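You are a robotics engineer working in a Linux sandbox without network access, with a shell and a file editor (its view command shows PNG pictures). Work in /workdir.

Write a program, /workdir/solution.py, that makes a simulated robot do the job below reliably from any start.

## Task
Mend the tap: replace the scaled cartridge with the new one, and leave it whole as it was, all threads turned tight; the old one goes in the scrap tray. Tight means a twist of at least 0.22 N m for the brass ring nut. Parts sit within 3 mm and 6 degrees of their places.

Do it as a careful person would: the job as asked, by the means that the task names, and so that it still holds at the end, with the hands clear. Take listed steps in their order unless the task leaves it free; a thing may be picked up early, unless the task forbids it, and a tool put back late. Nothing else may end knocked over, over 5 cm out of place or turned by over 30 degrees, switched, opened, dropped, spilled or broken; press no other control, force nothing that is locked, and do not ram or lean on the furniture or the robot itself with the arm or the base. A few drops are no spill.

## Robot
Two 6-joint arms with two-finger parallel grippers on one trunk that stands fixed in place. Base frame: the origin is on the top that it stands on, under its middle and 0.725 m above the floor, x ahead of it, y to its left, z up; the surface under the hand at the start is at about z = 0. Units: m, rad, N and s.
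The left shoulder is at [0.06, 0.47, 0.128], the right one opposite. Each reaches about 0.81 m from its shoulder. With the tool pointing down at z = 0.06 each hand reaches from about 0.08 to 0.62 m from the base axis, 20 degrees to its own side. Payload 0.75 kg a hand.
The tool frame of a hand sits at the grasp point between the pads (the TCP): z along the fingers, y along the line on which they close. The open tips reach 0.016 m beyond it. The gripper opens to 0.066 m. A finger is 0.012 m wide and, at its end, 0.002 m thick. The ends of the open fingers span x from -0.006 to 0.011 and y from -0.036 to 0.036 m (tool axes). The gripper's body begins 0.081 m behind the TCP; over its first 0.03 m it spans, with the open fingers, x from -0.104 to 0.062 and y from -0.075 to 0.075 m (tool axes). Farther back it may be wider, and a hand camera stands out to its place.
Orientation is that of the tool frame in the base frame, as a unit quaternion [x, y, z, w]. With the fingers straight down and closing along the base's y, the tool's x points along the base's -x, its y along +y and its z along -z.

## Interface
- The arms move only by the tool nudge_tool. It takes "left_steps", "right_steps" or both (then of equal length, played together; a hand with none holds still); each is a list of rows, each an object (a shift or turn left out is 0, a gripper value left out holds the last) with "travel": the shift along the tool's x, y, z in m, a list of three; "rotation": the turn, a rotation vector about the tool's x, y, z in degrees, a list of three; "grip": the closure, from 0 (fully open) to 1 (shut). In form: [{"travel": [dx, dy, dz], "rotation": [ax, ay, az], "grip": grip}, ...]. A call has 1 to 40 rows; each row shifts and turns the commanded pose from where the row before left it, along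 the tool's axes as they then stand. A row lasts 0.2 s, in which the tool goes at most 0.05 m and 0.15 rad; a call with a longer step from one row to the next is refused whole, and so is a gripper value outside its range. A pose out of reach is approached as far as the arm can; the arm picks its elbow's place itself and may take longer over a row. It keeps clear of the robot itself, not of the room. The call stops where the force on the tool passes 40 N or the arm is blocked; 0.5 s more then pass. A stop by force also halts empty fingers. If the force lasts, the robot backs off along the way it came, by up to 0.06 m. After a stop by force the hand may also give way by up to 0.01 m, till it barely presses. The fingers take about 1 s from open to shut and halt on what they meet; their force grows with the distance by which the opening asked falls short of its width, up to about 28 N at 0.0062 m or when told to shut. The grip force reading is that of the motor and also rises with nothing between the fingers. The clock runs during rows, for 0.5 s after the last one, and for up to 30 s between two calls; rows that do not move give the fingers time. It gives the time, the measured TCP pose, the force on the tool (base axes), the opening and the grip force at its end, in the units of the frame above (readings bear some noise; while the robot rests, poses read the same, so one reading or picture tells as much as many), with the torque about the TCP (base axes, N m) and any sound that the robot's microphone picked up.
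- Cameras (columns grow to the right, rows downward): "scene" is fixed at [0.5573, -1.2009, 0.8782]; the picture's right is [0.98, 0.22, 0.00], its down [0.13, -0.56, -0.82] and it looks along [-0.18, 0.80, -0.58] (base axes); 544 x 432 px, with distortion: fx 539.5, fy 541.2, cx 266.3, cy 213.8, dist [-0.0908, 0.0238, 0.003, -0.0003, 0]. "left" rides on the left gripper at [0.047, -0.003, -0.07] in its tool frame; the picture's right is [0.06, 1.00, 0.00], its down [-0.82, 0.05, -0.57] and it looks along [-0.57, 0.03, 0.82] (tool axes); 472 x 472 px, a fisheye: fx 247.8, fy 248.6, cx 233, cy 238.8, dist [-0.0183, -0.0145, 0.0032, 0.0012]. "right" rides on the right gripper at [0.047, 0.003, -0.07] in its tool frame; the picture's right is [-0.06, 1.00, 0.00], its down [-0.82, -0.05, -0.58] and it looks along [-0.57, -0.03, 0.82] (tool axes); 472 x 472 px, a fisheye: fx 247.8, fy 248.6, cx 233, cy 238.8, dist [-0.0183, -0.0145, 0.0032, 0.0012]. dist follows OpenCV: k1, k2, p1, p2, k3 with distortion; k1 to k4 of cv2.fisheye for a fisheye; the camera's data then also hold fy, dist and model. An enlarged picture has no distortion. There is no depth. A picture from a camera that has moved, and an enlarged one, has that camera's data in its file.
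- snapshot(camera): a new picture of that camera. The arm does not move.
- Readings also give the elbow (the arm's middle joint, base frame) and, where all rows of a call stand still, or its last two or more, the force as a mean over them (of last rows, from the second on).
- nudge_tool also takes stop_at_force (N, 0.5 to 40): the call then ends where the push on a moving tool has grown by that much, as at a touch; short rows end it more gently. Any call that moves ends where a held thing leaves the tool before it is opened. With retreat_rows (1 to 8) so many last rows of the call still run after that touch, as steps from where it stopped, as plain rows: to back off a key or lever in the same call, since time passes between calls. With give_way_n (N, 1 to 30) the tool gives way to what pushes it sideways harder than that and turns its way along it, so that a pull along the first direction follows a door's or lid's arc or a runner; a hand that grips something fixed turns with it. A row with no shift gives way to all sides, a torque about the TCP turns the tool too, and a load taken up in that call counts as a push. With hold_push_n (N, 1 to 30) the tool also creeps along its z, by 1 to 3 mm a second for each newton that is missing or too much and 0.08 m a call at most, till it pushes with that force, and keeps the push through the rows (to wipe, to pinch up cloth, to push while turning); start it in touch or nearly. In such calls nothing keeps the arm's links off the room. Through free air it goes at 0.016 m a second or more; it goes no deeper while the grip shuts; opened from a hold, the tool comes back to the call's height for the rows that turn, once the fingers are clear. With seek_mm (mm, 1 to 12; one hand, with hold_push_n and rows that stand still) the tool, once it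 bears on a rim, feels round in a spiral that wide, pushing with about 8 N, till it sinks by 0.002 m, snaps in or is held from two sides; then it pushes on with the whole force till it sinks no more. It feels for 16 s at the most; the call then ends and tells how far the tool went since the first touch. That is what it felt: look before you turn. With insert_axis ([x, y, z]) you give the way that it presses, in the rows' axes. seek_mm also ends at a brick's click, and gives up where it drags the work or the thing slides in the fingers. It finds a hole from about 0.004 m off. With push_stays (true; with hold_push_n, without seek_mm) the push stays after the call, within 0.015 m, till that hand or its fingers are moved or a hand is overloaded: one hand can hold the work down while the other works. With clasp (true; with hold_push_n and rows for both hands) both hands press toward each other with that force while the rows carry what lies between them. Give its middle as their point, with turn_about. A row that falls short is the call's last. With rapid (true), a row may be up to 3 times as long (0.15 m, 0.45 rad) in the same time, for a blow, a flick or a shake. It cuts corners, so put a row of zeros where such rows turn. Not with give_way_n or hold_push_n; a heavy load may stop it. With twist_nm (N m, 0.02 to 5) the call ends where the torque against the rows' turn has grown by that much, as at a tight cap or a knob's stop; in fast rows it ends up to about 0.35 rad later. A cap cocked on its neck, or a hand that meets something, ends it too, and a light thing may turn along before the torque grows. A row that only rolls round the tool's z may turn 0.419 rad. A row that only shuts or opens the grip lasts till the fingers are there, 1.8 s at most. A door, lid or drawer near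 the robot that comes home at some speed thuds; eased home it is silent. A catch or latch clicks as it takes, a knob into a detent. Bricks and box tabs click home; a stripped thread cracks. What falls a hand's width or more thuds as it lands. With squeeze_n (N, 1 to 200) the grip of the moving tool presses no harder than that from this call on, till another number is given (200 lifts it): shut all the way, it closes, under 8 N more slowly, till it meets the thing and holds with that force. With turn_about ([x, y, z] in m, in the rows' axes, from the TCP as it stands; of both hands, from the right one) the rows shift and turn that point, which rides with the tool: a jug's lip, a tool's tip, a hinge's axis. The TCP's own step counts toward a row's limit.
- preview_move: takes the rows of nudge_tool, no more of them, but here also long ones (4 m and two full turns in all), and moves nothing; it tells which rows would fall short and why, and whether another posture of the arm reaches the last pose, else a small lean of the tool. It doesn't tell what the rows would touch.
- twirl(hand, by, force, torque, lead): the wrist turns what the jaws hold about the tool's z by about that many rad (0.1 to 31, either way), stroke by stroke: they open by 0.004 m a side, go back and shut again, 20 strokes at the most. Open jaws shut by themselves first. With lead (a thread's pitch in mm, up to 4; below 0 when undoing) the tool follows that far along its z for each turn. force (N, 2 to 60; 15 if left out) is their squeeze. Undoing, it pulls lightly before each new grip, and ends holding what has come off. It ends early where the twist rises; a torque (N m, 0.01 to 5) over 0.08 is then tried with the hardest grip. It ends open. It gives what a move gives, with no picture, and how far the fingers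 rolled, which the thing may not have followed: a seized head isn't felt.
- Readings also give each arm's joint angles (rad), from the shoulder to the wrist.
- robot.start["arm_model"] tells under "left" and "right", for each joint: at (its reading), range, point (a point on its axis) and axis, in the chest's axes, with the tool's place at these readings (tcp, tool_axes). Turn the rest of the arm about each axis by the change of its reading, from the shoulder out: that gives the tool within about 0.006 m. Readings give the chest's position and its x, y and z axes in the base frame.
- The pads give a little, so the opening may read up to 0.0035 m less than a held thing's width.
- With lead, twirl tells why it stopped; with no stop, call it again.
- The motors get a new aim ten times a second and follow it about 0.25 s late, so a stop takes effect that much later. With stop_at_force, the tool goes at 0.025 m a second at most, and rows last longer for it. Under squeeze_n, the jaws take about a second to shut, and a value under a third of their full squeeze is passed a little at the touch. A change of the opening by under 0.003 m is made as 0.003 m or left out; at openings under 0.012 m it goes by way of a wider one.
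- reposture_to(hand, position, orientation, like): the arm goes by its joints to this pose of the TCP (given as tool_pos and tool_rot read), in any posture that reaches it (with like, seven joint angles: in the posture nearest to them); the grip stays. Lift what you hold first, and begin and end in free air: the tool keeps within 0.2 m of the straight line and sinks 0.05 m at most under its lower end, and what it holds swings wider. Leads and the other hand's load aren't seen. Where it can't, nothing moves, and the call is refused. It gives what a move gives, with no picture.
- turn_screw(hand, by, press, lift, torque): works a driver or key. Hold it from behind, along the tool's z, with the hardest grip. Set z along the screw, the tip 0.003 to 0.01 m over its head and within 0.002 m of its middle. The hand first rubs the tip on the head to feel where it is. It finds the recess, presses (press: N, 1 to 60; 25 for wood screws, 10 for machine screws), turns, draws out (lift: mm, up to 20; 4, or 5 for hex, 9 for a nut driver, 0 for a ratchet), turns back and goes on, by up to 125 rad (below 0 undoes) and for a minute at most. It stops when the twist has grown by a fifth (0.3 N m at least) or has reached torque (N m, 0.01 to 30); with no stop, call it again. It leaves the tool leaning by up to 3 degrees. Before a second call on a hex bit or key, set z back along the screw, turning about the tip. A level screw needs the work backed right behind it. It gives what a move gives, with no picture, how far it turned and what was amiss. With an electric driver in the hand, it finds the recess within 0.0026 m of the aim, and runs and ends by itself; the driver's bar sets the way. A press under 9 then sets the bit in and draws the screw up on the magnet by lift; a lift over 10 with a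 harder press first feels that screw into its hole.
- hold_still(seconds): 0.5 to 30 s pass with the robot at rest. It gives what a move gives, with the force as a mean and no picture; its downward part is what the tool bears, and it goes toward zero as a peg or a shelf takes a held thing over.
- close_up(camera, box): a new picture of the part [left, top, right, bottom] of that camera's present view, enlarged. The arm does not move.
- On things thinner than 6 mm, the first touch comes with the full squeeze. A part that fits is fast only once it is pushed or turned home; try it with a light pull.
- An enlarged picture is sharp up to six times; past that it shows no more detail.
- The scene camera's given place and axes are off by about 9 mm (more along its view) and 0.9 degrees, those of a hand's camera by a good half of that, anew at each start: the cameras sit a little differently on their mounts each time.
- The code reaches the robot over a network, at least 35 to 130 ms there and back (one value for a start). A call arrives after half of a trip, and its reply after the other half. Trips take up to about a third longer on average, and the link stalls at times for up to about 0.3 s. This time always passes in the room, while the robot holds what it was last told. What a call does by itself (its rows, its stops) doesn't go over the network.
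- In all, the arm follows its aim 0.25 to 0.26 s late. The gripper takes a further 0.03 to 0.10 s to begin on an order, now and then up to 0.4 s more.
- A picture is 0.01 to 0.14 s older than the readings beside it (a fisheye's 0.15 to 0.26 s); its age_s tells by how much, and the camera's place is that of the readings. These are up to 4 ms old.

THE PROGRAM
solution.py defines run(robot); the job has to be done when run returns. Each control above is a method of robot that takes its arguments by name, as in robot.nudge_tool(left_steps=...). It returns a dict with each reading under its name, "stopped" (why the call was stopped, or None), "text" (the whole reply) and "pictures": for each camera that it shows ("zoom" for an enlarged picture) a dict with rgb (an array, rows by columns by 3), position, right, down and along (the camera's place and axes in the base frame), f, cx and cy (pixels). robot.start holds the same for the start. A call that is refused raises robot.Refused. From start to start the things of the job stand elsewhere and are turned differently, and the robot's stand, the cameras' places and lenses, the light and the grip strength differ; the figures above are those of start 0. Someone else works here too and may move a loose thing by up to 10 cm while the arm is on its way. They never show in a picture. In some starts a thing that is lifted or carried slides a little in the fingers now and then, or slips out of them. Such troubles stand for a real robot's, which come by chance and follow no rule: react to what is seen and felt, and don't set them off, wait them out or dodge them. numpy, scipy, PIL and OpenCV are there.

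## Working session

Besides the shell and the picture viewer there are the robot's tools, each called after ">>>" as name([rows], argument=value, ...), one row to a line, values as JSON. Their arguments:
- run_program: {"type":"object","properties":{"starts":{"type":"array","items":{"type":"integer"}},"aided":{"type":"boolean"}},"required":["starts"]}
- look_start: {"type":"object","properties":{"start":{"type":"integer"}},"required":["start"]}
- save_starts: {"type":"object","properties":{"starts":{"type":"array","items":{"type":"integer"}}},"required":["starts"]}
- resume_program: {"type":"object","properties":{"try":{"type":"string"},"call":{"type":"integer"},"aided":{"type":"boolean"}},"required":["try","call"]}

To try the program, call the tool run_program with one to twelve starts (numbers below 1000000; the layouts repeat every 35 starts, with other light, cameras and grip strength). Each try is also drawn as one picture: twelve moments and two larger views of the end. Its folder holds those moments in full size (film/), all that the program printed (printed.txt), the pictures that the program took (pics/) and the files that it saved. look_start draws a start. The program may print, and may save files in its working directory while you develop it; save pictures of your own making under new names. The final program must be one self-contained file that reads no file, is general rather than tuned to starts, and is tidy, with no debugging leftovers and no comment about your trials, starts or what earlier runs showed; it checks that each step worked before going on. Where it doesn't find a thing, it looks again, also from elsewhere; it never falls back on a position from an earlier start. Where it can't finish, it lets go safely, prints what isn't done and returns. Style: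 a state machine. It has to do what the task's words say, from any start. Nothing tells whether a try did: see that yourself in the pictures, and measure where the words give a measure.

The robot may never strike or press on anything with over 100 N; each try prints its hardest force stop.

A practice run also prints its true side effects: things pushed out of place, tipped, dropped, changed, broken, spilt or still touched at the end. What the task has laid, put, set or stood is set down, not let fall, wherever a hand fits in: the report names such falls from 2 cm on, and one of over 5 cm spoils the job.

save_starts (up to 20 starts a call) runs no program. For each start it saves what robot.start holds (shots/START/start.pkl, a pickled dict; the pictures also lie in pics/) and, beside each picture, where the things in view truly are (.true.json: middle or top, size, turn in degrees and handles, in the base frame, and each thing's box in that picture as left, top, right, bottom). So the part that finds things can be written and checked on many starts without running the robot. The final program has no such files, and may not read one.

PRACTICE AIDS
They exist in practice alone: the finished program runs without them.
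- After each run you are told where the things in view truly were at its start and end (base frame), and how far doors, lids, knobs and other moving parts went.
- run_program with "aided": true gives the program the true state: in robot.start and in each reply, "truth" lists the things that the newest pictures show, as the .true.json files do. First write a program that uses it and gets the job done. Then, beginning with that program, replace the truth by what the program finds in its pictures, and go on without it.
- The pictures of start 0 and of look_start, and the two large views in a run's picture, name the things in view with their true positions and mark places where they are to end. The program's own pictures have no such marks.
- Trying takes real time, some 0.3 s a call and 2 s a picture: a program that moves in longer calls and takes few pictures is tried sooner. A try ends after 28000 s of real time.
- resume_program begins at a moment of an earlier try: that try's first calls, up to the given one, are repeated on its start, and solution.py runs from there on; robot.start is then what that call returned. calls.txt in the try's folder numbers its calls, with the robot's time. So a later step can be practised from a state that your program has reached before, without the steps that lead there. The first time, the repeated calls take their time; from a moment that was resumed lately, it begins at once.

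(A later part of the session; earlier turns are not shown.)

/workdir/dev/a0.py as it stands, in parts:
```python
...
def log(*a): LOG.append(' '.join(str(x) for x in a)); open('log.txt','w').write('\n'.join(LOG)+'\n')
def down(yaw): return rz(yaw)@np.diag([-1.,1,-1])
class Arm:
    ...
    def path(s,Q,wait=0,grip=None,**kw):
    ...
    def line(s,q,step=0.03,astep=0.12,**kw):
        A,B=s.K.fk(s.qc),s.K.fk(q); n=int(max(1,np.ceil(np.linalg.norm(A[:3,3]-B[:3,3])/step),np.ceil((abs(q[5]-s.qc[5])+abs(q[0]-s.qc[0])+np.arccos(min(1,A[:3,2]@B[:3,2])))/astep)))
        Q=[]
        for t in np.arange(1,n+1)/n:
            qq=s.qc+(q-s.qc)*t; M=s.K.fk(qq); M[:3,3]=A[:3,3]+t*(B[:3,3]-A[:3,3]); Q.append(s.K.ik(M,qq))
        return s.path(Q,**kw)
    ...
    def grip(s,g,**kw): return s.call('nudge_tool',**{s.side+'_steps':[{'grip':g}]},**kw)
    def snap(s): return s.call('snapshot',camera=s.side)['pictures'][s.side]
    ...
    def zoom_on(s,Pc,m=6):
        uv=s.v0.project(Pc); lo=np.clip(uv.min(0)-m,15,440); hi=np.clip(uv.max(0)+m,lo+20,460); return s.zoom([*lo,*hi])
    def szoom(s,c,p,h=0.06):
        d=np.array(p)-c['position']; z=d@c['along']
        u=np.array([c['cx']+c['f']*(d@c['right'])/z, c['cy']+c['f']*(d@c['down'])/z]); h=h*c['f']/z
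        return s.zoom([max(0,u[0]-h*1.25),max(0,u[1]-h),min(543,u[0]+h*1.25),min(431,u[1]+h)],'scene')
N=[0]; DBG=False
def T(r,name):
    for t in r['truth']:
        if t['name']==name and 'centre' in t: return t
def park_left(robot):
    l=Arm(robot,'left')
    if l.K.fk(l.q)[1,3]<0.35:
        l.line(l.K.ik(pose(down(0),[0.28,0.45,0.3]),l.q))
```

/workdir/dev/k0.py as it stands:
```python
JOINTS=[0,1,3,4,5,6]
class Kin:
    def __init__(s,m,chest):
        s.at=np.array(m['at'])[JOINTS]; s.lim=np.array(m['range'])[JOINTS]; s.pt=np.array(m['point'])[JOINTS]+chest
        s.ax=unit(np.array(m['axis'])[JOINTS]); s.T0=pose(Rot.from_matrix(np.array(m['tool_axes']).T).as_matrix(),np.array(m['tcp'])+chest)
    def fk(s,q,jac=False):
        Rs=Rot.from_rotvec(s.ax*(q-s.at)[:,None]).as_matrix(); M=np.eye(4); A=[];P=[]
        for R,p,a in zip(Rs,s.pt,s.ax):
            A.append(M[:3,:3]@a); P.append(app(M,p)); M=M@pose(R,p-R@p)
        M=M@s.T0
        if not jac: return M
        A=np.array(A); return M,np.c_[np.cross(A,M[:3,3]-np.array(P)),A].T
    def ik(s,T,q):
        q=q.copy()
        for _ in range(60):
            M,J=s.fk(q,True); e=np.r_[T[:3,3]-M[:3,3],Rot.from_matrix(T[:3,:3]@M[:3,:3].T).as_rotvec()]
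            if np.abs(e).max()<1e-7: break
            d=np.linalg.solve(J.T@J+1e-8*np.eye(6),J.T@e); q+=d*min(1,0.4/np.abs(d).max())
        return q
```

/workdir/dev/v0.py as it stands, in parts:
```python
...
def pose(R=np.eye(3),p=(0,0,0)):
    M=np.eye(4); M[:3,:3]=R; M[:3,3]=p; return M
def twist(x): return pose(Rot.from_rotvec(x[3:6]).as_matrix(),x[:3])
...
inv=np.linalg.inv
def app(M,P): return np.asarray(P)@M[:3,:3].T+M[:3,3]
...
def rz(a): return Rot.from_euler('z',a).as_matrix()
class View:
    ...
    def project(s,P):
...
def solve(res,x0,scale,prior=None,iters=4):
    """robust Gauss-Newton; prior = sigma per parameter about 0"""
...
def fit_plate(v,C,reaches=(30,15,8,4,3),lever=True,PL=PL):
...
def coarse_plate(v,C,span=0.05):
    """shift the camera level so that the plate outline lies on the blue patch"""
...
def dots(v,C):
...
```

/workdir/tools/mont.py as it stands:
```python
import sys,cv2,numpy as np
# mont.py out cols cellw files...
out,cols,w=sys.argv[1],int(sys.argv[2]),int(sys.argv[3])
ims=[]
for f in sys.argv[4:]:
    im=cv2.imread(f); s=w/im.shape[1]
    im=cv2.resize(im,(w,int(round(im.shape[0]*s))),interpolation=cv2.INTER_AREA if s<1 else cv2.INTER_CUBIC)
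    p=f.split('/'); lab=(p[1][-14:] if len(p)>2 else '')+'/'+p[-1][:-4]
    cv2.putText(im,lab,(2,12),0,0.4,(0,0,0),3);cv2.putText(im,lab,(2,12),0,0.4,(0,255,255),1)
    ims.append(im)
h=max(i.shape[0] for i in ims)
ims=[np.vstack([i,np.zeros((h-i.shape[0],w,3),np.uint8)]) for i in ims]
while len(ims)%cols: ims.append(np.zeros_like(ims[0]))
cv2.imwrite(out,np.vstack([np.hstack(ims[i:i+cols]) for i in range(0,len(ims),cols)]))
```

```bash
cd /workdir; cat runs/008_start8/log.txt | tr -s ' '
```

```text
start cmd [0. 0. 0. 0. 0. 0.] q [-3.5 -4.9 9.2 -1.8 1.6 7.7] p [-2.4 -2. -0.5]
zero cmd [0. 0. 0. 0. 0. 0.] q [-3.5 -4.9 9.2 -1.8 1.6 7.7] p [-2.4 -2. -0.5]
zero cmd [0. 0. 0. 0. 0. 0.] q [-3.5 -4.9 9.2 -1.8 1.6 7.7] p [-2.4 -2. -0.5]
zero cmd [0. 0. 0. 0. 0. 0.] q [-3.5 -4.9 9.2 -1.8 1.6 7.7] p [-2.4 -2. -0.5]
still cmd [0. 0. 0. 0. 0. 0.] q [-3.5 -4.9 9.2 -1.8 1.6 7.7] p [-2.4 -2. -0.5]
still cmd [0. 0. 0. 0. 0. 0.] q [-3.5 -4.9 9.2 -1.8 1.6 7.7] p [-2.4 -2. -0.5]
grip cmd [0. 0. 0. 0. 0. 0.] q [-3.2 -1.2 3.5 -1.7 3.3 7.7] p [-1.4 -1.8 -0.5]
grip cmd [0. 0. 0. 0. 0. 0.] q [-3.2 -1.1 3.4 -2.7 3.1 7.7] p [-1.4 -2. -0.5]
j4 cmd [0. 0. 0. 0. 2. 0.] q [-3.1 -1.2 3.6 -2.6 3.3 7.7] p [-1.4 -1.9 -0.5]
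j4 cmd [0. 0. 0. 0. 4. 0.] q [-3.1 -1.2 3.6 -2.6 3.3 7.7] p [-1.4 -1.9 -0.5]
j4 cmd [0. 0. 0. 0. 6. 0.] q [-3.4 0.8 0.1 0.2 10.8 5.7] p [-2.1 -1.5 -0.4]
j4 cmd [0. 0. 0. 0. 8. 0.] q [-3.4 0.8 0.1 0.2 10.8 5.7] p [-2.1 -1.5 -0.4]
j4 cmd [ 0. 0. 0. 0. 10. 0.] q [-3.4 0.8 0.1 0.2 10.8 5.7] p [-2.1 -1.5 -0.4]
j4 cmd [ 0. 0. 0. 0. 12. 0.] q [-3.2 1.2 0.6 0.3 16. 5.7] p [-3.2 -1.4 -0.7]
j4 cmd [ 0. 0. 0. 0. 10. 0.] q [-3.1 2.8 -2.3 0.3 17.7 5.7] p [-2.9 -1.4 -0.6]
j4 cmd [0. 0. 0. 0. 8. 0.] q [-3.1 2.8 -2.3 0.3 17.7 5.7] p [-2.9 -1.4 -0.6]
j4 cmd [0. 0. 0. 0. 6. 0.] q [-3.2 2.4 -2.8 -1.7 6.5 5.7] p [-0.6 -1.8 -0.3]
j4 cmd [0. 0. 0. 0. 4. 0.] q [-3.2 2.4 -2.8 -1.7 6.5 5.7] p [-0.6 -1.8 -0.3]
j4 cmd [0. 0. 0. 0. 2. 0.] q [-3.2 3.2 -4.2 -1.7 7.7 5.7] p [-0.5 -1.8 -0.2]
j4 cmd [0. 0. 0. 0. 0. 0.] q [-3.2 3.2 -4.2 -1.7 7.7 5.7] p [-0.5 -1.8 -0.2]
j4 cmd [ 0. 0. 0. 0. -2. 0.] q [-3.1 3.9 -5.3 -1.7 8.3 5.7] p [-0.4 -1.8 -0.2]
j4 cmd [ 0. 0. 0. 0. -4. 0.] q [-3.4 4. -5.2 -1.8 -1.6 5.7] p [ 1.6 -1.9 -0.3]
j0 cmd [ 2. 0. 0. 0. -4. 0.] q [-2.3 3.9 -5. -3.2 -3.4 5.7] p [ 1.9 -1.7 -0.3]
j0 cmd [ 4. 0. 0. 0. -4. 0.] q [-1.9 3.8 -4.9 -3. -3.3 5.7] p [ 1.9 -1.5 -0.3]
j0 cmd [ 6. 0. 0. 0. -4. 0.] q [ 1.2 4.2 -4.9 -3.4 1.5 5.7] p [ 0.9 -0.1 -0.5]
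j0 cmd [ 8. 0. 0. 0. -4. 0.] q [ 3. 4.1 -5. 1.9 -1.5 3.7] p [ 1.5 1.8 -0.4]
j0 cmd [10. 0. 0. 0. -4. 0.] q [ 3. 4.1 -5. 1.9 -1.5 3.7] p [ 1.5 1.8 -0.4]
j0 cmd [12. 0. 0. 0. -4. 0.] q [ 3.5 4. -4.9 0.2 -3.4 -1.3] p [ 1.9 1.7 -0.4]
j0 cmd [10. 0. 0. 0. -4. 0.] q [ 3.5 3.4 -4.8 0.2 4. -1.3] p [ 0.3 1.7 -0.1]
j0 cmd [ 8. 0. 0. 0. -4. 0.] q [ 3.3 3.4 -4.8 0.1 4.1 -1.3] p [ 0.3 1.5 -0.1]
j0 cmd [ 6. 0. 0. 0. -4. 0.] q [ 3.4 3.6 -4.9 0.1 3.9 -1.3] p [ 0.4 1.6 -0.2]
j0 cmd [ 4. 0. 0. 0. -4. 0.] q [ 3.4 3.6 -4.9 0.1 3.9 -1.3] p [ 0.4 1.6 -0.2]
j0 cmd [ 2. 0. 0. 0. -4. 0.] q [ 3.4 3.6 -4.9 0.1 3.9 -1.3] p [ 0.4 1.6 -0.2]
j0 cmd [ 0. 0. 0. 0. -4. 0.] q [ 3.4 3.6 -4.9 0.1 3.9 -1.3] p [ 0.4 1.6 -0.2]
j0 cmd [-2. 0. 0. 0. -4. 0.] q [ 3.9 3.4 -4.5 -1.6 2.3 -1.3] p [ 0.6 1.5 -0.2]
j0 cmd [-4. 0. 0. 0. -4. 0.] q [ 3.9 3.4 -4.5 -1.6 2.3 -1.3] p [ 0.6 1.5 -0.2]
j3 cmd [-4. 0. 0. 3. -4. 0.] q [ 2.6 3.7 -5.1 2.8 1.6 -1.3] p [ 0.9 1.8 -0.2]
j3 cmd [-4. 0. 0. 6. -4. 0.] q [ 2.3 3.6 -4.9 3.1 1.8 -1.3] p [ 0.8 1.7 -0.2]
j3 cmd [-4. 0. 0. 9. -4. 0.] q [ 2.4 3.7 -5.1 3.1 1.6 -1.3] p [ 0.9 1.8 -0.2]
j3 cmd [-4. 0. 0. 12. -4. 0.] q [ 2.5 4.1 -5.2 7.2 -1.7 -1.3] p [ 1.6 2.6 -0.3]
j3 cmd [-4. 0. 0. 15. -4. 0.] q [ 2.5 4.1 -5.2 7.2 -1.7 -1.3] p [ 1.6 2.6 -0.3]
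j3 cmd [-4. 0. 0. 18. -4. 0.] q [ 1.8 3.7 -5. 11.9 3.7 0.7] p [ 0.5 3.2 -0.2]
j3 cmd [-4. 0. 0. 15. -4. 0.] q [ 1.8 3.7 -5. 11.9 3.7 0.7] p [ 0.5 3.2 -0.2]
j3 cmd [-4. 0. 0. 12. -4. 0.] q [ 1.8 3.7 -5. 11.9 3.7 0.7] p [ 0.5 3.2 -0.2]
j3 cmd [-4. 0. 0. 9. -4. 0.] q [ 1.8 3.9 -5.3 11.9 3.3 0.7] p [ 0.6 3.2 -0.2]
j3 cmd [-4. 0. 0. 6. -4. 0.] q [ 1.8 3.9 -5.3 11.9 3.3 0.7] p [ 0.6 3.2 -0.2]
j3 cmd [-4. 0. 0. 3. -4. 0.] q [ 0.1 3.9 -5.1 3. 1.6 0.7] p [ 0.9 0.6 -0.3]
j3 cmd [-4. 0. 0. -0. -4. 0.] q [ 0.2 4. -5.2 3. 1.4 0.7] p [ 1. 0.7 -0.3]
j3 cmd [-4. 0. 0. -3. -4. 0.] q [ 0.2 4. -5.2 3. 1.4 0.7] p [ 1. 0.7 -0.3]
j3 cmd [-4. 0. 0. -6. -4. 0.] q [-0.2 4. -4.8 -5.1 1.8 0.7] p [ 0.8 -1.1 -0.4]
j1 cmd [-4. 8. 0. -6. -4. 0.] q [-0.6 4. -5.2 -5.3 -3.6 0.7] p [ 2. -1.3 -0.3]
j1 cmd [-4. 16. 0. -6. -4. 0.] q [-0.2 8.8 -4.9 -5.1 -5.3 0.7] p [ 2.6 -1.1 -2.6]
j1 cmd [-4. 24. 0. -6. -4. 0.] q [-0.2 17. -5.2 -5.1 -3. 0.7] p [ 2.8 -1.1 -6.3]
j1 cmd [-4. 32. 0. -6. -4. 0.] q [-0.6 24.6 -5.1 -5.3 -3.3 0.7] p [ 3.3 -1.3 -9.9]
j1 cmd [-4. 40. 0. -6. -4. 0.] q [ 0.4 31.8 -2.3 -6.9 -4.8 0.7] p [ 3.5 -1.2 -14.1]
j1 cmd [-4. 32. 0. -6. -4. 0.] q [ 0.6 32.6 -2.7 -6.8 5.5 0.7] p [ 1.5 -1.1 -14.3]
j1 cmd [-4. 24. 0. -6. -4. 0.] q [-0. 32.7 -2.1 -7. -1.1 0.7] p [ 2.7 -1.4 -14.6]
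j1 cmd [-4. 16. 0. -6. -4. 0.] q [-0.2 32.8 -4.2 -3.1 -3.2 -1.3] p [ 3.6 -0.7 -14. ]
j1 cmd [-4. 8. 0. -6. -4. 0.] q [-0.1 31.1 -3.3 -5.1 1.8 -1.3] p [ 2.3 -1.1 -13.4]
j1 cmd [-4. 0. 0. -6. -4. 0.] q [-0.3 22.6 -3.5 -7.2 3.3 -1.3] p [ 1.5 -1.6 -9.4]
j2 cmd [-4. 0. 8. -6. -4. 0.] q [-0.5 16.2 2.2 -7.2 -5.4 -1.3] p [ 1.8 -1.7 -8.2]
j2 cmd [-4. 0. 16. -6. -4. 0.] q [-0.3 16.3 9.2 -7.2 -5.4 -1.3] p [ 0.4 -1.6 -10.3]
j2 cmd [-4. 0. 24. -6. -4. 0.] q [ 0.5 15.7 18.9 -8.8 -6.5 -1.3] p [ -1.3 -1.5 -12.9]
j2 cmd [-4. 0. 32. -6. -4. 0.] q [ 0.5 15.6 24.3 -4.8 -5.8 0.7] p [ -2.5 -0.8 -14.4]
j2 cmd [-4. 0. 40. -6. -4. 0.] q [-0.2 15.4 32.6 -5.2 -2.6 0.7] p [ -4.8 -1.1 -16.7]
j2 cmd [-4. 0. 32. -6. -4. 0.] q [-0.1 15.3 32.6 -7.1 -4.6 0.7] p [ -4.4 -1.5 -16.7]
j2 cmd [-4. 0. 24. -6. -4. 0.] q [ 0.2 15.8 22.8 -5. 1.5 0.7] p [ -3.6 -0.9 -14. ]
j2 cmd [-4. 0. 16. -6. -4. 0.] q [-0.1 16.1 16.3 -7.1 -5.3 0.7] p [ -1. -1.5 -12.3]
j2 cmd [-4. 0. 8. -6. -4. 0.] q [-0.1 15.3 12.6 -7.1 -0.5 0.7] p [ -1.3 -1.4 -10.8]
j2 cmd [-4. 0. 0. -6. -4. 0.] q [ 0.2 16. 1.6 -7. -3.8 0.7] p [ 1.6 -1.3 -7.9]
```

```bash
cd /workdir/dev; cat > x0.py <<'E'
DOTS=np.array([[-.008,-.005,.145],[-.008,.005,.145]])
PTS=np.array([[x,y,0.04] for x in(-.06,.06) for y in(-.07,.07)]+[[0,0,0.145]])
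class Ex:
    def __init__(s,robot):
        park_left(robot); s.a=a=Arm(robot,'right'); s.sc=robot.start['pictures']['scene']; s.data=[]; s.st=robot.start
        d=T(robot.start,'chrome dome'); s.W=W=pose(rz(np.radians(d['yaw']+90)),[*d['centre'][:2],0]); c=W[:3,3]
        s.az=np.arctan2(c[1]+0.47,c[0]-0.06)-np.radians(d['yaw']+90); s.x=np.zeros(16); s.lag=np.array([0,-8,5,0,-4,-2])/1000
        V=[]
        for dy,p,tl in [(0,[0,0,.24],[0,0]),(0,[-.04,.07,.22],[-.25,0]),(0,[-.04,-.07,.22],[.25,0]),(0,[.06,0,.22],[0,.3]),(0,[-.07,0,.22],[0,-.2]),(-70,[0,0,.18],[0,0]),(-140,[0,0,.18],[0,0]),(140,[0,0,.18],[0,0]),(70,[0,0,.18],[0,0]),(0,[0,0,.18],[0,0])]:
            s.go(rz(s.az)@p,rz(s.az)@Rot.from_rotvec([*tl,0]).as_matrix()@down(np.radians(dy)))
            v=View(a.zoom_on(app(inv(s.cam()),PTS),14)); q=a.K.ik(v.given@inv(a.X0),a.q)
            C,f=fit_plate(v,coarse_plate(v,s.cam()),(25,15,8,4,3)); V.append([v,q,f,None])
        for it in range(3):
            G=[w for w in V if w[2]['n']>0.75*w[2]['tot'] or it>0 and w[2]['n']>40]
            def res(x):
                o=[]
                for v,q,f,u in G:
                    M=inv(s.cam(q,x)); o.append(((v.project(app(M,f['P']))-f['uv'])*f['nn']).sum(1))
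                    if u is not None and np.isfinite(u).all(): o+=[(v.project(app(M,DOTS))-u).ravel()]*4
                return np.concatenate(o)
            for sc in((50,15,5,2) if it==0 else (2,1)): s.x,r,H=solve(res,s.x,sc,np.array([.02,.02,.03,.005]+[.02,.01,.01,.05,.05,.03]+[.005]*3+[.005]*3),2)
            for w in V:
                C,w[2]=fit_plate(w[0],s.cam(w[1]),(8,3)); w[3]=dots(w[0],C)
        log('calib',len(G),np.median(abs(r)),s.x[:4]*1000,np.degrees(s.x[4:10]),s.x[10:13]*1000,np.degrees(s.x[13:]))
    def base(s,x): return inv(s.W@pose(rz(x[2]),[x[0],x[1],x[3]]))
    def tool(s,q=None,x=None):
        x=s.x if x is None else x; q=s.a.q if q is None else q
        return s.base(x)@s.a.K.fk(q+x[4:10])
    def cam(s,q=None,x=None):
        x=s.x if x is None else x
        return s.tool(q,x)@twist(x[10:16])@s.a.X0
    def ik(s,M):
        M=inv(s.base(s.x))@M; q=s.a.q.copy(); q[0]=np.arctan2(M[1,3]+.47,M[0,3]-.06); q[3]=0; q[5]=np.angle(np.exp(1j*(q[0]-np.arctan2(-M[1,0],-M[0,0]))))
        return s.a.K.ik(M,q)-s.x[4:10]
    def go(s,p,R=None,learn=0,**kw):
        s.R=s.R if R is None else R; s.p=np.array(p,float); r=s.a.line(s.ik(pose(s.R,s.p))+s.lag,wait=2,**kw)
        s.lag+=learn*(s.a.qc-s.a.q-s.lag); return r
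    def descend(s,p,R,h=0.03,n=4):
        p=np.array(p,float); s.go(p+[0,0,h+0.02],R)
        for i,z in enumerate(np.linspace(h,0,n)): s.go(p+[0,0,z],learn=1 if i==0 else .5,step=.005)
    def trim(s,tol=.0005):
        for i in range(8):
            e=s.p-s.tool()[:3,3]; e[2]=0
            if np.linalg.norm(e)<tol: break
            s.lag+=s.ik(pose(s.R,s.p+0.8*e))-s.ik(pose(s.R,s.p)); s.go(s.p)
    def show(s,t):
        a=s.a; M=s.tool()
        log(N[0],t,'p',(M[:3,3]*1000).round(1),'tilt',np.degrees(M[:2,2]).round(1),'yaw',np.degrees(np.arctan2(-M[1,0],-M[0,0])).round(1),'lag',((a.qc-a.q)*1000).round().astype(int),'f',a.f.round(),'tz',a.t[2],'gap',a.gap,a.gf,{k:v for k,v in a.r.items() if not k.startswith(('left','right','chest')) and k not in('text','truth','pictures','time_s','stopped')} or '')
    def look(s,tag,c=(0,0,.11),scene=True):
        a=s.a; c=np.array(c)
        s.data.append((tag,a.snap(),s.cam(),s.tool(),a.gap))
        P=c+np.array([[x,y,z] for x in(-.03,.03) for y in(-.035,.035) for z in(-.02,.02)])
        s.data.append((tag,a.zoom_on(app(inv(s.cam()),P)),s.cam(),s.tool(),a.gap))
        if scene: a.szoom(s.sc,app(s.W,c+[0,0,.01]),.05)
        for t in a.last['truth']:
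            if 'centre' in t and not any(k in t['name'] for k in('board','leaf','door','tray','body')): log('     ',tag,t['name'],(app(inv(s.W),t['centre'])*1000).round(1),t['size'],t.get('yaw'),t.get('tilt'),t.get('foot_top_z'),{k:v for k,v in t.items() if k not in('name','centre','size','yaw','tilt','foot_top_z')} or '')
    def save(s): pickle.dump((s.st,s.W,s.x,s.data),open('data.pkl','wb'))
E
cat v0.py k0.py a0.py x0.py - > ../solution.py <<'E'
def run(robot):
    e=Ex(robot); a=e.a
    try:
        e.descend([0,0,.140],down(0)); e.trim(); e.show('at lever'); e.look('at lever')
        a.grip(1); e.show('grip'); e.look('grip')
        for z in np.arange(.144,.2,.004): e.go([0,0,z],step=.002); e.show('pull')
        e.look('pulled')
        e.go([0,-.16,.2]); e.descend([0,-.16,.04],down(0)); e.show('over')
        for z in np.arange(.038,.02,-.002): e.go([0,-.16,z]); e.show('set')
        e.go([0,-.16,.03]); a.grip(0); e.show('open'); e.go([0,-.16,.1]); e.look('parked',(0,-.16,.03)); e.go([0,-.16,.2]); e.go([0,0,.2]); e.look('dome')
        e.descend([0,0,.114],down(0)); e.trim(); e.show('at dome'); e.look('at dome')
        a.grip(1); e.show('grip'); e.look('grip')
        for i in range(12): a.path([a.qc-np.eye(6)[5]*.05],2); e.show('turn')
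        e.look('turned')
    finally: e.save()
E
```

```text
(no output)
```

>>> run_program(starts=[8], aided=true)

```text
start 8: the program ran to its end; ended at 137 s after 106 calls; force stops 0; side effects: mixtap dome is still touched; picture: runs/009_start8/film.png
truly, at the start (base frame, m): mixer tap body middle [0.323, -0.102, 0.06], turned -108.0 degrees; new cartridge middle [0.346, 0.07, 0.044], turned -173.0 degrees; chrome dome middle [0.353, -0.112, 0.109], turned -108.0 degrees; tap lever middle [0.327, -0.104, 0.133], turned -108.0 degrees; scrap tray top [0.215, 0.108, 0.016], turned -91.0 degrees; scrap tray middle [0.215, 0.108, 0.025], turned -91.0 degrees; plumbing board middle [0.309, -0.079, 0.006], turned -88.0 degrees; tap leaflet middle [0.587, -0.065, 0.133], turned -90.0 degrees
truly, at the end (base frame, m): mixer tap body middle [0.323, -0.102, 0.06], turned -108.0 degrees; new cartridge middle [0.346, 0.07, 0.044], turned -173.0 degrees; brass ring nut middle [0.353, -0.112, 0.106], turned -108.0 degrees; chrome dome middle [0.353, -0.112, 0.109], turned -74.0 degrees; tap lever middle [0.278, -0.256, 0.024], turned -108.0 degrees; scaled cartridge middle [0.353, -0.112, 0.105], turned -108.0 degrees; scrap tray top [0.215, 0.108, 0.016], turned -91.0 degrees; plumbing board middle [0.309, -0.079, 0.006], turned -88.0 degrees; tap leaflet middle [0.587, -0.065, 0.133], turned -90.0 degrees; scrap tray middle [0.215, 0.108, 0.025], turned -91.0 degrees
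```

```bash
cd /workdir; R=runs/009_start8; grep -v 'new cart' $R/log.txt | tr -s ' '; python3 tools/mont.py pics/a.png 4 400 $(ls $R/pics/*zoom.png | tail -n +13 | head -12)
```

```text
calib 10 0.21830371422693132 [ 5.8 6.65 11.11 0.2 ] [-0.2 0.15 -0.23 2.01 -2.72 -0.63] [-6.82 0.84 7.46] [ 0.11 -0.21 -0.02]
28 at lever p [ 0.1 0.4 139.5] tilt [-0.1 0. ] yaw 0.1 lag [-6 -3 18 -5 -7 7] f [-1. 0. 2.] tz -0.01 gap 0.066 0.0 
 at lever chrome dome [ -0. 0. 109.] [0.056, 0.056, 0.023] -108.0 0 [0.097, 0.12] 
 at lever tap lever [-27.2 -0.4 133. ] [0.042, 0.096, 0.024] -108.0 0 [0.121, 0.145] 
32 grip p [ 0.7 0. 138. ] tilt [-0.1 0. ] yaw -0.0 lag [-5 -3 13 -5 -2 7] f [2. 3. 4.] tz 0.0 gap 0.0411 32.9 
 grip chrome dome [ -0. 0. 109.] [0.056, 0.056, 0.023] -108.0 0 [0.097, 0.12] 
 grip tap lever [-27.2 -0.4 133. ] [0.042, 0.096, 0.024] -108.0 0 [0.121, 0.145] 
36 pull p [ 0.7 -0. 137.9] tilt [-0.1 -0. ] yaw -0.0 lag [-5 -5 3 -5 9 8] f [-1. -0. -1.] tz 0.08 gap 0.0411 33.2 
37 pull p [ 0.7 0.1 138. ] tilt [-0.1 -0.1] yaw -0.0 lag [-5 -8 -6 -5 20 8] f [ -4. -4. -10.] tz 0.0 gap 0.0411 32.5 
38 pull p [ 0.7 0.1 138.1] tilt [-0.3 -0.4] yaw -0.0 lag [ -5 -14 -9 -5 23 8] f [ -4. -4. -14.] tz 0.02 gap 0.0411 32.4 
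39 pull p [ 0.4 -0.3 142.9] tilt [-0.3 -0.6] yaw -0.0 lag [ -5 -14 -6 -5 16 8] f [-1. 0. -7.] tz 0.05 gap 0.0411 33.3 {'heard': 'pop'}
40 pull p [ 0.3 -0.4 147.6] tilt [-0.4 -0.8] yaw -0.0 lag [ -5 -15 -2 -5 10 8] f [-2. -1. -6.] tz 0.03 gap 0.0411 32.8 
41 pull p [ 0.5 -0.6 150.7] tilt [-0.5 -1. ] yaw -0.0 lag [ -5 -17 -2 -5 8 8] f [-1. -1. -6.] tz 0.03 gap 0.0411 32.6 
42 pull p [ -0.1 -2.2 154.3] tilt [-0.7 -1.5] yaw -0.0 lag [ -5 -18 -2 -5 -1 8] f [-2. -2. -5.] tz 0.07 gap 0.0411 32.9 
43 pull p [ 0.1 -1.7 158.9] tilt [-0.7 -1.5] yaw -0.0 lag [ -5 -19 1 -5 -3 8] f [-2. -3. -5.] tz 0.05 gap 0.0411 32.7 
44 pull p [ -0. -1.8 162.2] tilt [-0.7 -1.6] yaw -0.0 lag [ -5 -20 0 -5 -3 8] f [-2. -3. -5.] tz 0.06 gap 0.0411 32.3 
45 pull p [ 0. -2.2 165.4] tilt [-0.8 -1.7] yaw -0.0 lag [ -4 -19 -3 -5 -2 8] f [-2. -2. -5.] tz 0.05 gap 0.0411 32.6 
46 pull p [ -0.3 -2. 169.2] tilt [-0.8 -1.7] yaw -0.0 lag [ -5 -20 -4 -5 -1 8] f [-2. -2. -5.] tz 0.05 gap 0.0411 33.2 
47 pull p [ 0.1 -1.4 173.5] tilt [-0.7 -1.6] yaw -0.0 lag [ -5 -20 -2 -5 -1 8] f [-2. -2. -5.] tz 0.06 gap 0.0411 33.1 
48 pull p [ 0.1 -1.6 177.2] tilt [-0.8 -1.7] yaw -0.0 lag [ -5 -20 -3 -5 -1 8] f [-2. -2. -5.] tz 0.05 gap 0.0411 33.4 
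49 pull p [ -0.1 -1.8 180.7] tilt [-0.8 -1.7] yaw -0.0 lag [ -5 -19 -6 -5 0 8] f [-1. -1. -6.] tz 0.05 gap 0.0411 32.6 
50 pull p [ -0.2 -1.9 184.7] tilt [-0.8 -1.8] yaw -0.0 lag [ -5 -19 -7 -5 -1 8] f [-2. -1. -6.] tz 0.0 gap 0.0411 32.5 
 pulled brass ring nut [ -0. 0. 106.] [0.05, 0.05, 0.014] -108.0 0 [0.099, 0.113] 
 pulled chrome dome [ -0. 0. 109.] [0.056, 0.056, 0.023] -108.0 0 [0.097, 0.12] 
 pulled tap lever [-27.5 -2.6 180. ] [0.042, 0.096, 0.024] -108.0 1 [0.167, 0.193] 
 pulled scaled cartridge [ -0. 0. 105.] [0.035, 0.035, 0.063] -108.0 0 [0.074, 0.137] 
59 over p [ 0.4 -160.4 39.7] tilt [0.1 0.1] yaw 0.0 lag [-2 3 9 0 0 0] f [1. 1. 2.] tz -0.1 gap 0.0411 33.0 
60 set p [ 0.7 -160. 37.9] tilt [0.1 0.1] yaw -0.1 lag [-1 3 9 -2 2 1] f [1. 1. 2.] tz -0.07 gap 0.0411 33.1 
61 set p [ 0.5 -160.5 35.9] tilt [0.1 0.1] yaw 0.0 lag [-1 5 7 0 2 1] f [1. 1. 2.] tz -0.04 gap 0.0411 32.3 
62 set p [ -0. -160.9 33.7] tilt [0.1 0.1] yaw 0.1 lag [-2 5 6 0 2 1] f [1. 0. 2.] tz -0.01 gap 0.0411 32.6 
63 set p [ 0.4 -160.5 32.5] tilt [0. 0.1] yaw -0.1 lag [-1 6 8 -2 -1 1] f [1. 0. 2.] tz 0.02 gap 0.0411 32.5 
64 set p [ 0.8 -160.1 30.3] tilt [0.1 0.1] yaw -0.1 lag [-1 4 9 -1 0 1] f [2. 0. 2.] tz -0.02 gap 0.0411 33.2 
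65 set p [ 0.5 -160.4 29.6] tilt [0. 0.1] yaw -0.1 lag [-1 8 10 -2 -4 1] f [1. 1. 6.] tz 0.0 gap 0.0411 32.5 
66 set p [ 0.6 -160.4 29.4] tilt [0.2 0.2] yaw 0.0 lag [-1 13 11 0 -8 1] f [ 1. -0. 10.] tz -0.03 gap 0.0411 32.9 
67 set p [ 0.6 -160.4 29.2] tilt [0.2 0.2] yaw 0.0 lag [ -1 17 12 0 -13 1] f [-1. -2. 16.] tz -0.01 gap 0.0411 32.4 
68 set p [ 0.8 -160.2 28.7] tilt [0.3 0.3] yaw 0.0 lag [ -1 22 13 0 -15 1] f [-2. -3. 20.] tz -0.03 gap 0.0411 32.2 
70 open p [ -0.7 -162.4 28.8] tilt [-0.1 -0.3] yaw 0.0 lag [-1 4 4 0 -2 1] f [-1. -2. 1.] tz 0.06 gap 0.066 0.0 
 parked chrome dome [ -0. 0. 109.] [0.056, 0.056, 0.023] -108.0 0 [0.097, 0.12] 
 parked tap lever [ -26.8 -160.1 24. ] [0.042, 0.096, 0.024] -108.0 0 [0.012, 0.036] 
 dome brass ring nut [ -0. 0. 106.] [0.05, 0.05, 0.014] -108.0 0 [0.099, 0.113] 
 dome chrome dome [ -0. 0. 109.] [0.056, 0.056, 0.023] -108.0 0 [0.097, 0.12] 
 dome tap lever [ -26.8 -160.1 24. ] [0.042, 0.096, 0.024] -108.0 0 [0.012, 0.036] 
 dome scaled cartridge [ -0. 0. 105.] [0.035, 0.035, 0.063] -108.0 0 [0.074, 0.137] 
84 at dome p [ 0.1 0.2 114.5] tilt [0.1 0.1] yaw 0.0 lag [ 2 2 14 2 -4 0] f [2. 1. 3.] tz -0.06 gap 0.066 0.0 
 at dome brass ring nut [ -0. 0. 106.] [0.05, 0.05, 0.014] -108.0 0 [0.099, 0.113] 
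 at dome chrome dome [ -0. 0. 109.] [0.056, 0.056, 0.023] -108.0 0 [0.097, 0.12] 
 at dome tap lever [ -26.8 -160.1 24. ] [0.042, 0.096, 0.024] -108.0 0 [0.012, 0.036] 
 at dome scaled cartridge [ -0. 0. 105.] [0.035, 0.035, 0.063] -108.0 0 [0.074, 0.137] 
88 grip p [ 0.1 -0.1 113.6] tilt [0.1 0. ] yaw 0.0 lag [ 2 2 12 2 -2 0] f [ 0. -0. 3.] tz -0.04 gap 0.0547 33.5 
 grip brass ring nut [ -0. 0. 106.] [0.05, 0.05, 0.014] -108.0 0 [0.099, 0.113] 
 grip chrome dome [ -0. 0. 109.] [0.056, 0.056, 0.023] -108.0 0 [0.097, 0.12] 
 grip tap lever [ -26.8 -160.1 24. ] [0.042, 0.096, 0.024] -108.0 0 [0.012, 0.036] 
 grip scaled cartridge [ -0. 0. 105.] [0.035, 0.035, 0.063] -108.0 0 [0.074, 0.137] 
92 turn p [ 0.1 -0.1 113.6] tilt [0.1 0. ] yaw 2.4 lag [ 2 2 12 2 -2 -8] f [-0. -0. 3.] tz -0.14 gap 0.0547 33.6 
93 turn p [ 0. -0.1 113.6] tilt [ 0. -0.] yaw 5.5 lag [ 2 1 12 2 -4 -4] f [-0. -0. 3.] tz -0.15 gap 0.0547 32.3 
94 turn p [ 0. -0.1 113.6] tilt [ 0. -0.] yaw 8.3 lag [ 2 1 12 2 -4 -5] f [-0. 0. 3.] tz -0.13 gap 0.0547 32.9 
95 turn p [ 0.1 -0.2 113.6] tilt [ 0.1 -0.1] yaw 11.2 lag [ 1 1 12 4 -4 -5] f [ 0. -0. 4.] tz -0.13 gap 0.0547 32.8 
96 turn p [ 0.1 -0.2 113.6] tilt [ 0.1 -0.1] yaw 14.0 lag [ 1 1 12 4 -4 -7] f [ 0. -0. 4.] tz -0.12 gap 0.0547 33.1 
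97 turn p [ 0.1 -0.2 113.6] tilt [ 0.1 -0.1] yaw 16.7 lag [ 1 1 12 4 -4 -9] f [-0. -0. 4.] tz -0.16 gap 0.0547 33.0 
98 turn p [ 0.1 -0.2 113.6] tilt [ 0.1 -0.1] yaw 19.8 lag [ 1 1 12 4 -4 -6] f [0. 0. 4.] tz -0.17 gap 0.0547 33.0 
99 turn p [ 0.1 -0.2 113.6] tilt [ 0.1 -0.1] yaw 22.6 lag [ 1 1 12 4 -4 -7] f [-0. -0. 4.] tz -0.17 gap 0.0547 33.1 
100 turn p [ 0.1 -0.2 113.6] tilt [ 0.1 -0.1] yaw 25.6 lag [ 1 1 12 4 -4 -5] f [ 0. -0. 4.] tz -0.13 gap 0.0547 33.0 
101 turn p [ 0.1 -0.3 113.6] tilt [ 0.1 -0.1] yaw 28.2 lag [ 1 1 12 4 -4 -8] f [-0. -0. 4.] tz -0.14 gap 0.0547 32.8 
102 turn p [ 0.1 -0.3 113.6] tilt [ 0.1 -0.1] yaw 31.2 lag [ 1 1 12 4 -4 -7] f [0. 0. 4.] tz -0.18 gap 0.0547 33.4 
103 turn p [ 0.1 -0.3 113.6] tilt [ 0.1 -0.1] yaw 33.9 lag [ 1 1 12 4 -4 -10] f [ 0. -0. 4.] tz -0.17 gap 0.0547 33.0 
 turned brass ring nut [ -0. 0. 106.] [0.05, 0.05, 0.014] -108.0 0 [0.099, 0.113] 
 turned chrome dome [ -0. 0. 109.] [0.056, 0.056, 0.023] -74.0 0 [0.097, 0.12] 
 turned tap lever [ -26.8 -160.1 24. ] [0.042, 0.096, 0.024] -108.0 0 [0.012, 0.036] 
 turned scaled cartridge [ -0. 0. 105.] [0.035, 0.035, 0.063] -108.0 0 [0.074, 0.137] 
```

View /workdir/pics/a.png

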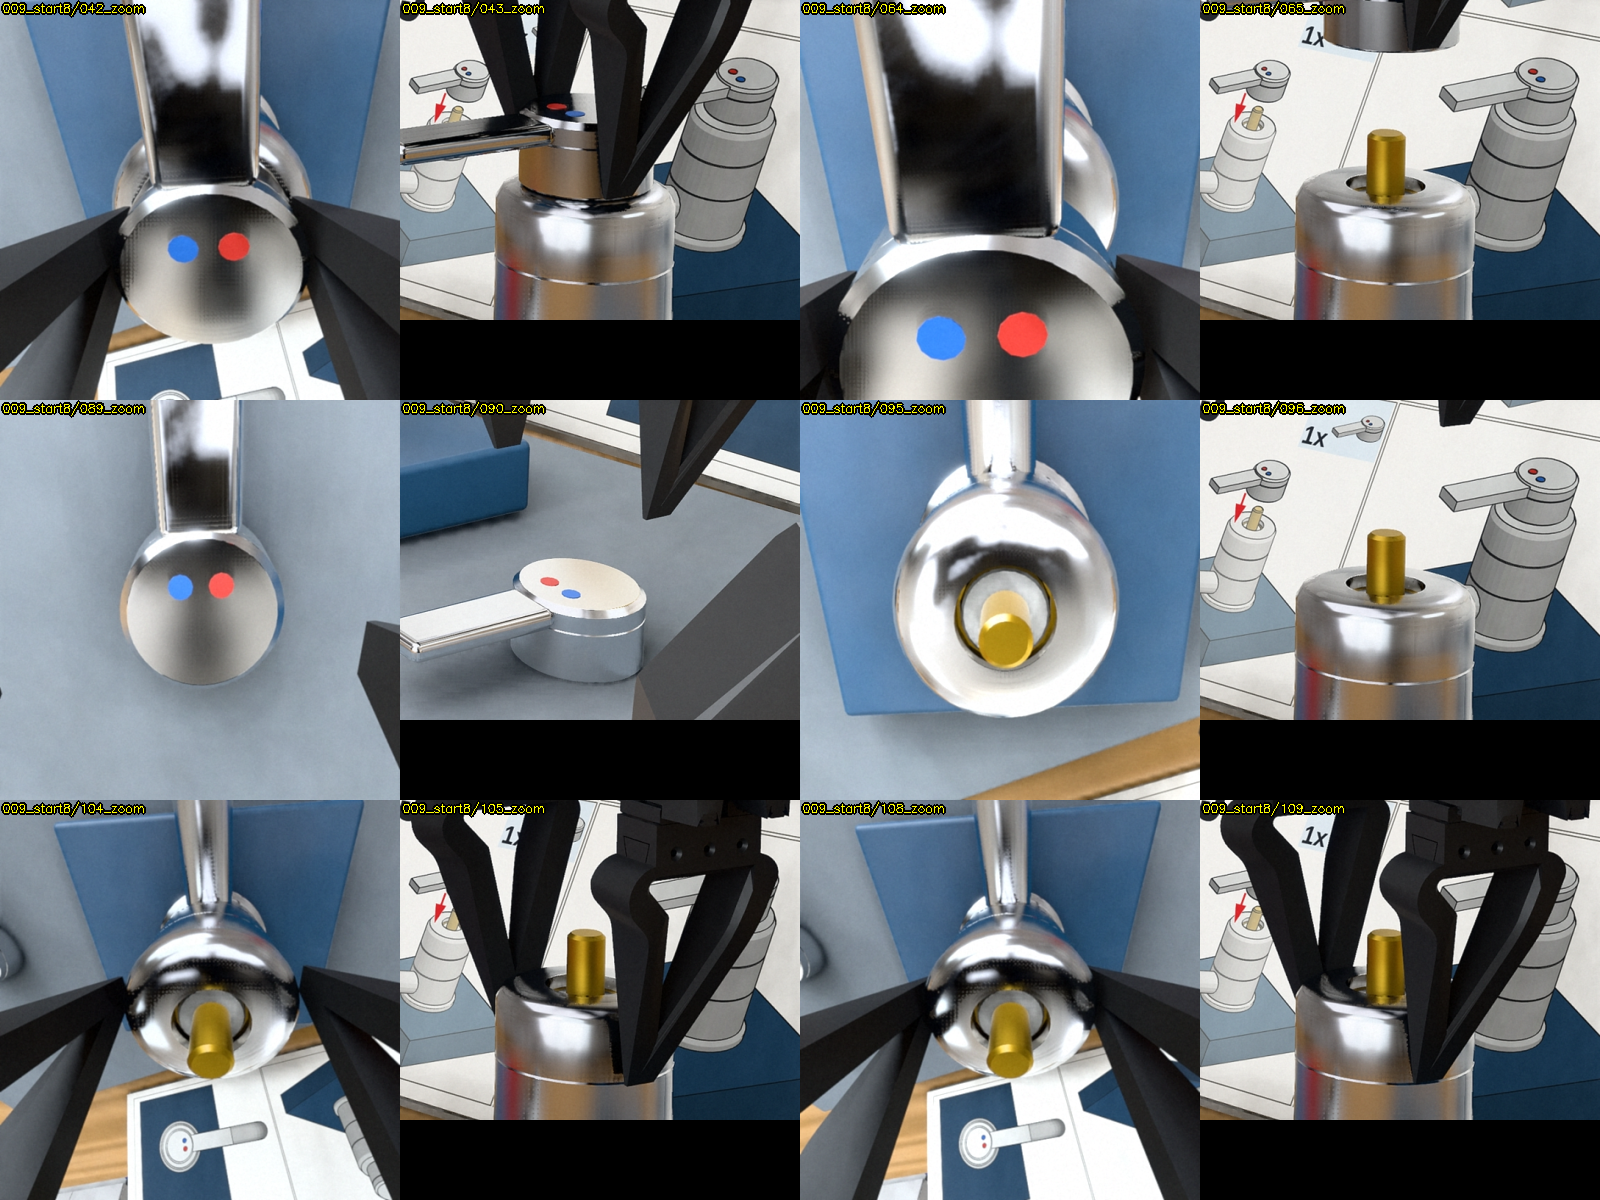

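```bash
cd /workdir/dev
cat >> x0.py <<'E'
    def park(s,xy,dz,R=None):
        """dz: TCP height over the part's foot"""
        s.go([*s.p[:2],.2]); s.go([*xy,.2],down(0) if R is None else R); s.descend([*xy,.012+dz-.001],s.R); s.show('set'); s.a.grip(0); s.go([*xy,.1]); s.look('parked',(*xy,.025)); s.go([*xy,.2]); s.go([0,0,.2],down(0))
    def lever_off(e):
        e.descend([0,0,.140],down(0)); e.trim(); e.a.grip(1); z=e.tool()[2,3]; e.go([0,0,.18],step=.002); e.park([0.04,-.16],z-.121)
E
cat v0.py k0.py a0.py x0.py - > ../solution.py <<'E'
def run(robot):
    e=Ex(robot); a=e.a
    try:
        e.lever_off()
        for name,z0,foot,xy in(('dome',.114,.097,[.04,-.25]),('nut',.117,.099,[-.06,-.24])):
            e.look(name)
            y=e.az-2.6; z=z0; off=False
            for stroke in range(6):
                e.descend([0,0,z],down(y)); e.trim(); a.grip(1); e.show('grip '+name); zg=e.tool()[2,3]
                for i in range(1,11):
                    e.go([0,0,z+.010],down(y+.52*i)); e.show('turn')
                e.go([0,0,z+.016]); e.show('pull'); e.look('turned')
                if e.tool()[2,3]>z+.006: off=True; break
                z=e.tool()[2,3]; e.go([0,0,z]); a.grip(0); e.go([0,0,z+.04])
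            if not off: return
            e.go([0,0,.18],step=.004); e.look('lifted',(0,0,.16)); e.park(xy,z0-foot)
        e.look('cart')
    finally: e.save()
E
```

```text
(no output)
```

>>> run_program(starts=[8], aided=true)

```text
start 8: the program ran to its end; ended at 429 s after 258 calls; force stops 0; side effects: none; picture: runs/010_start8/film.png
truly, at the start (base frame, m): mixer tap body middle [0.323, -0.102, 0.06], turned -108.0 degrees; new cartridge middle [0.346, 0.07, 0.044], turned -173.0 degrees; chrome dome middle [0.353, -0.112, 0.109], turned -108.0 degrees; tap lever middle [0.327, -0.104, 0.133], turned -108.0 degrees; scrap tray top [0.215, 0.108, 0.016], turned -91.0 degrees; scrap tray middle [0.215, 0.108, 0.025], turned -91.0 degrees; plumbing board middle [0.309, -0.079, 0.006], turned -88.0 degrees; tap leaflet middle [0.587, -0.065, 0.133], turned -90.0 degrees
truly, at the end (base frame, m): mixer tap body middle [0.322, -0.103, 0.06], turned -108.0 degrees; new cartridge middle [0.345, 0.07, 0.044], turned -173.0 degrees; brass ring nut middle [0.224, -0.322, 0.019], turned 146.0 degrees; chrome dome middle [0.314, -0.362, 0.024], turned -120.0 degrees; tap lever middle [0.316, -0.269, 0.024], turned -107.0 degrees; scaled cartridge middle [0.353, -0.113, 0.106], turned -108.0 degrees; scrap tray top [0.215, 0.107, 0.016], turned -91.0 degrees; plumbing board middle [0.309, -0.079, 0.006], turned -88.0 degrees; tap leaflet middle [0.587, -0.065, 0.133], turned -90.0 degrees; scrap tray middle [0.215, 0.107, 0.025], turned -91.0 degrees
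```

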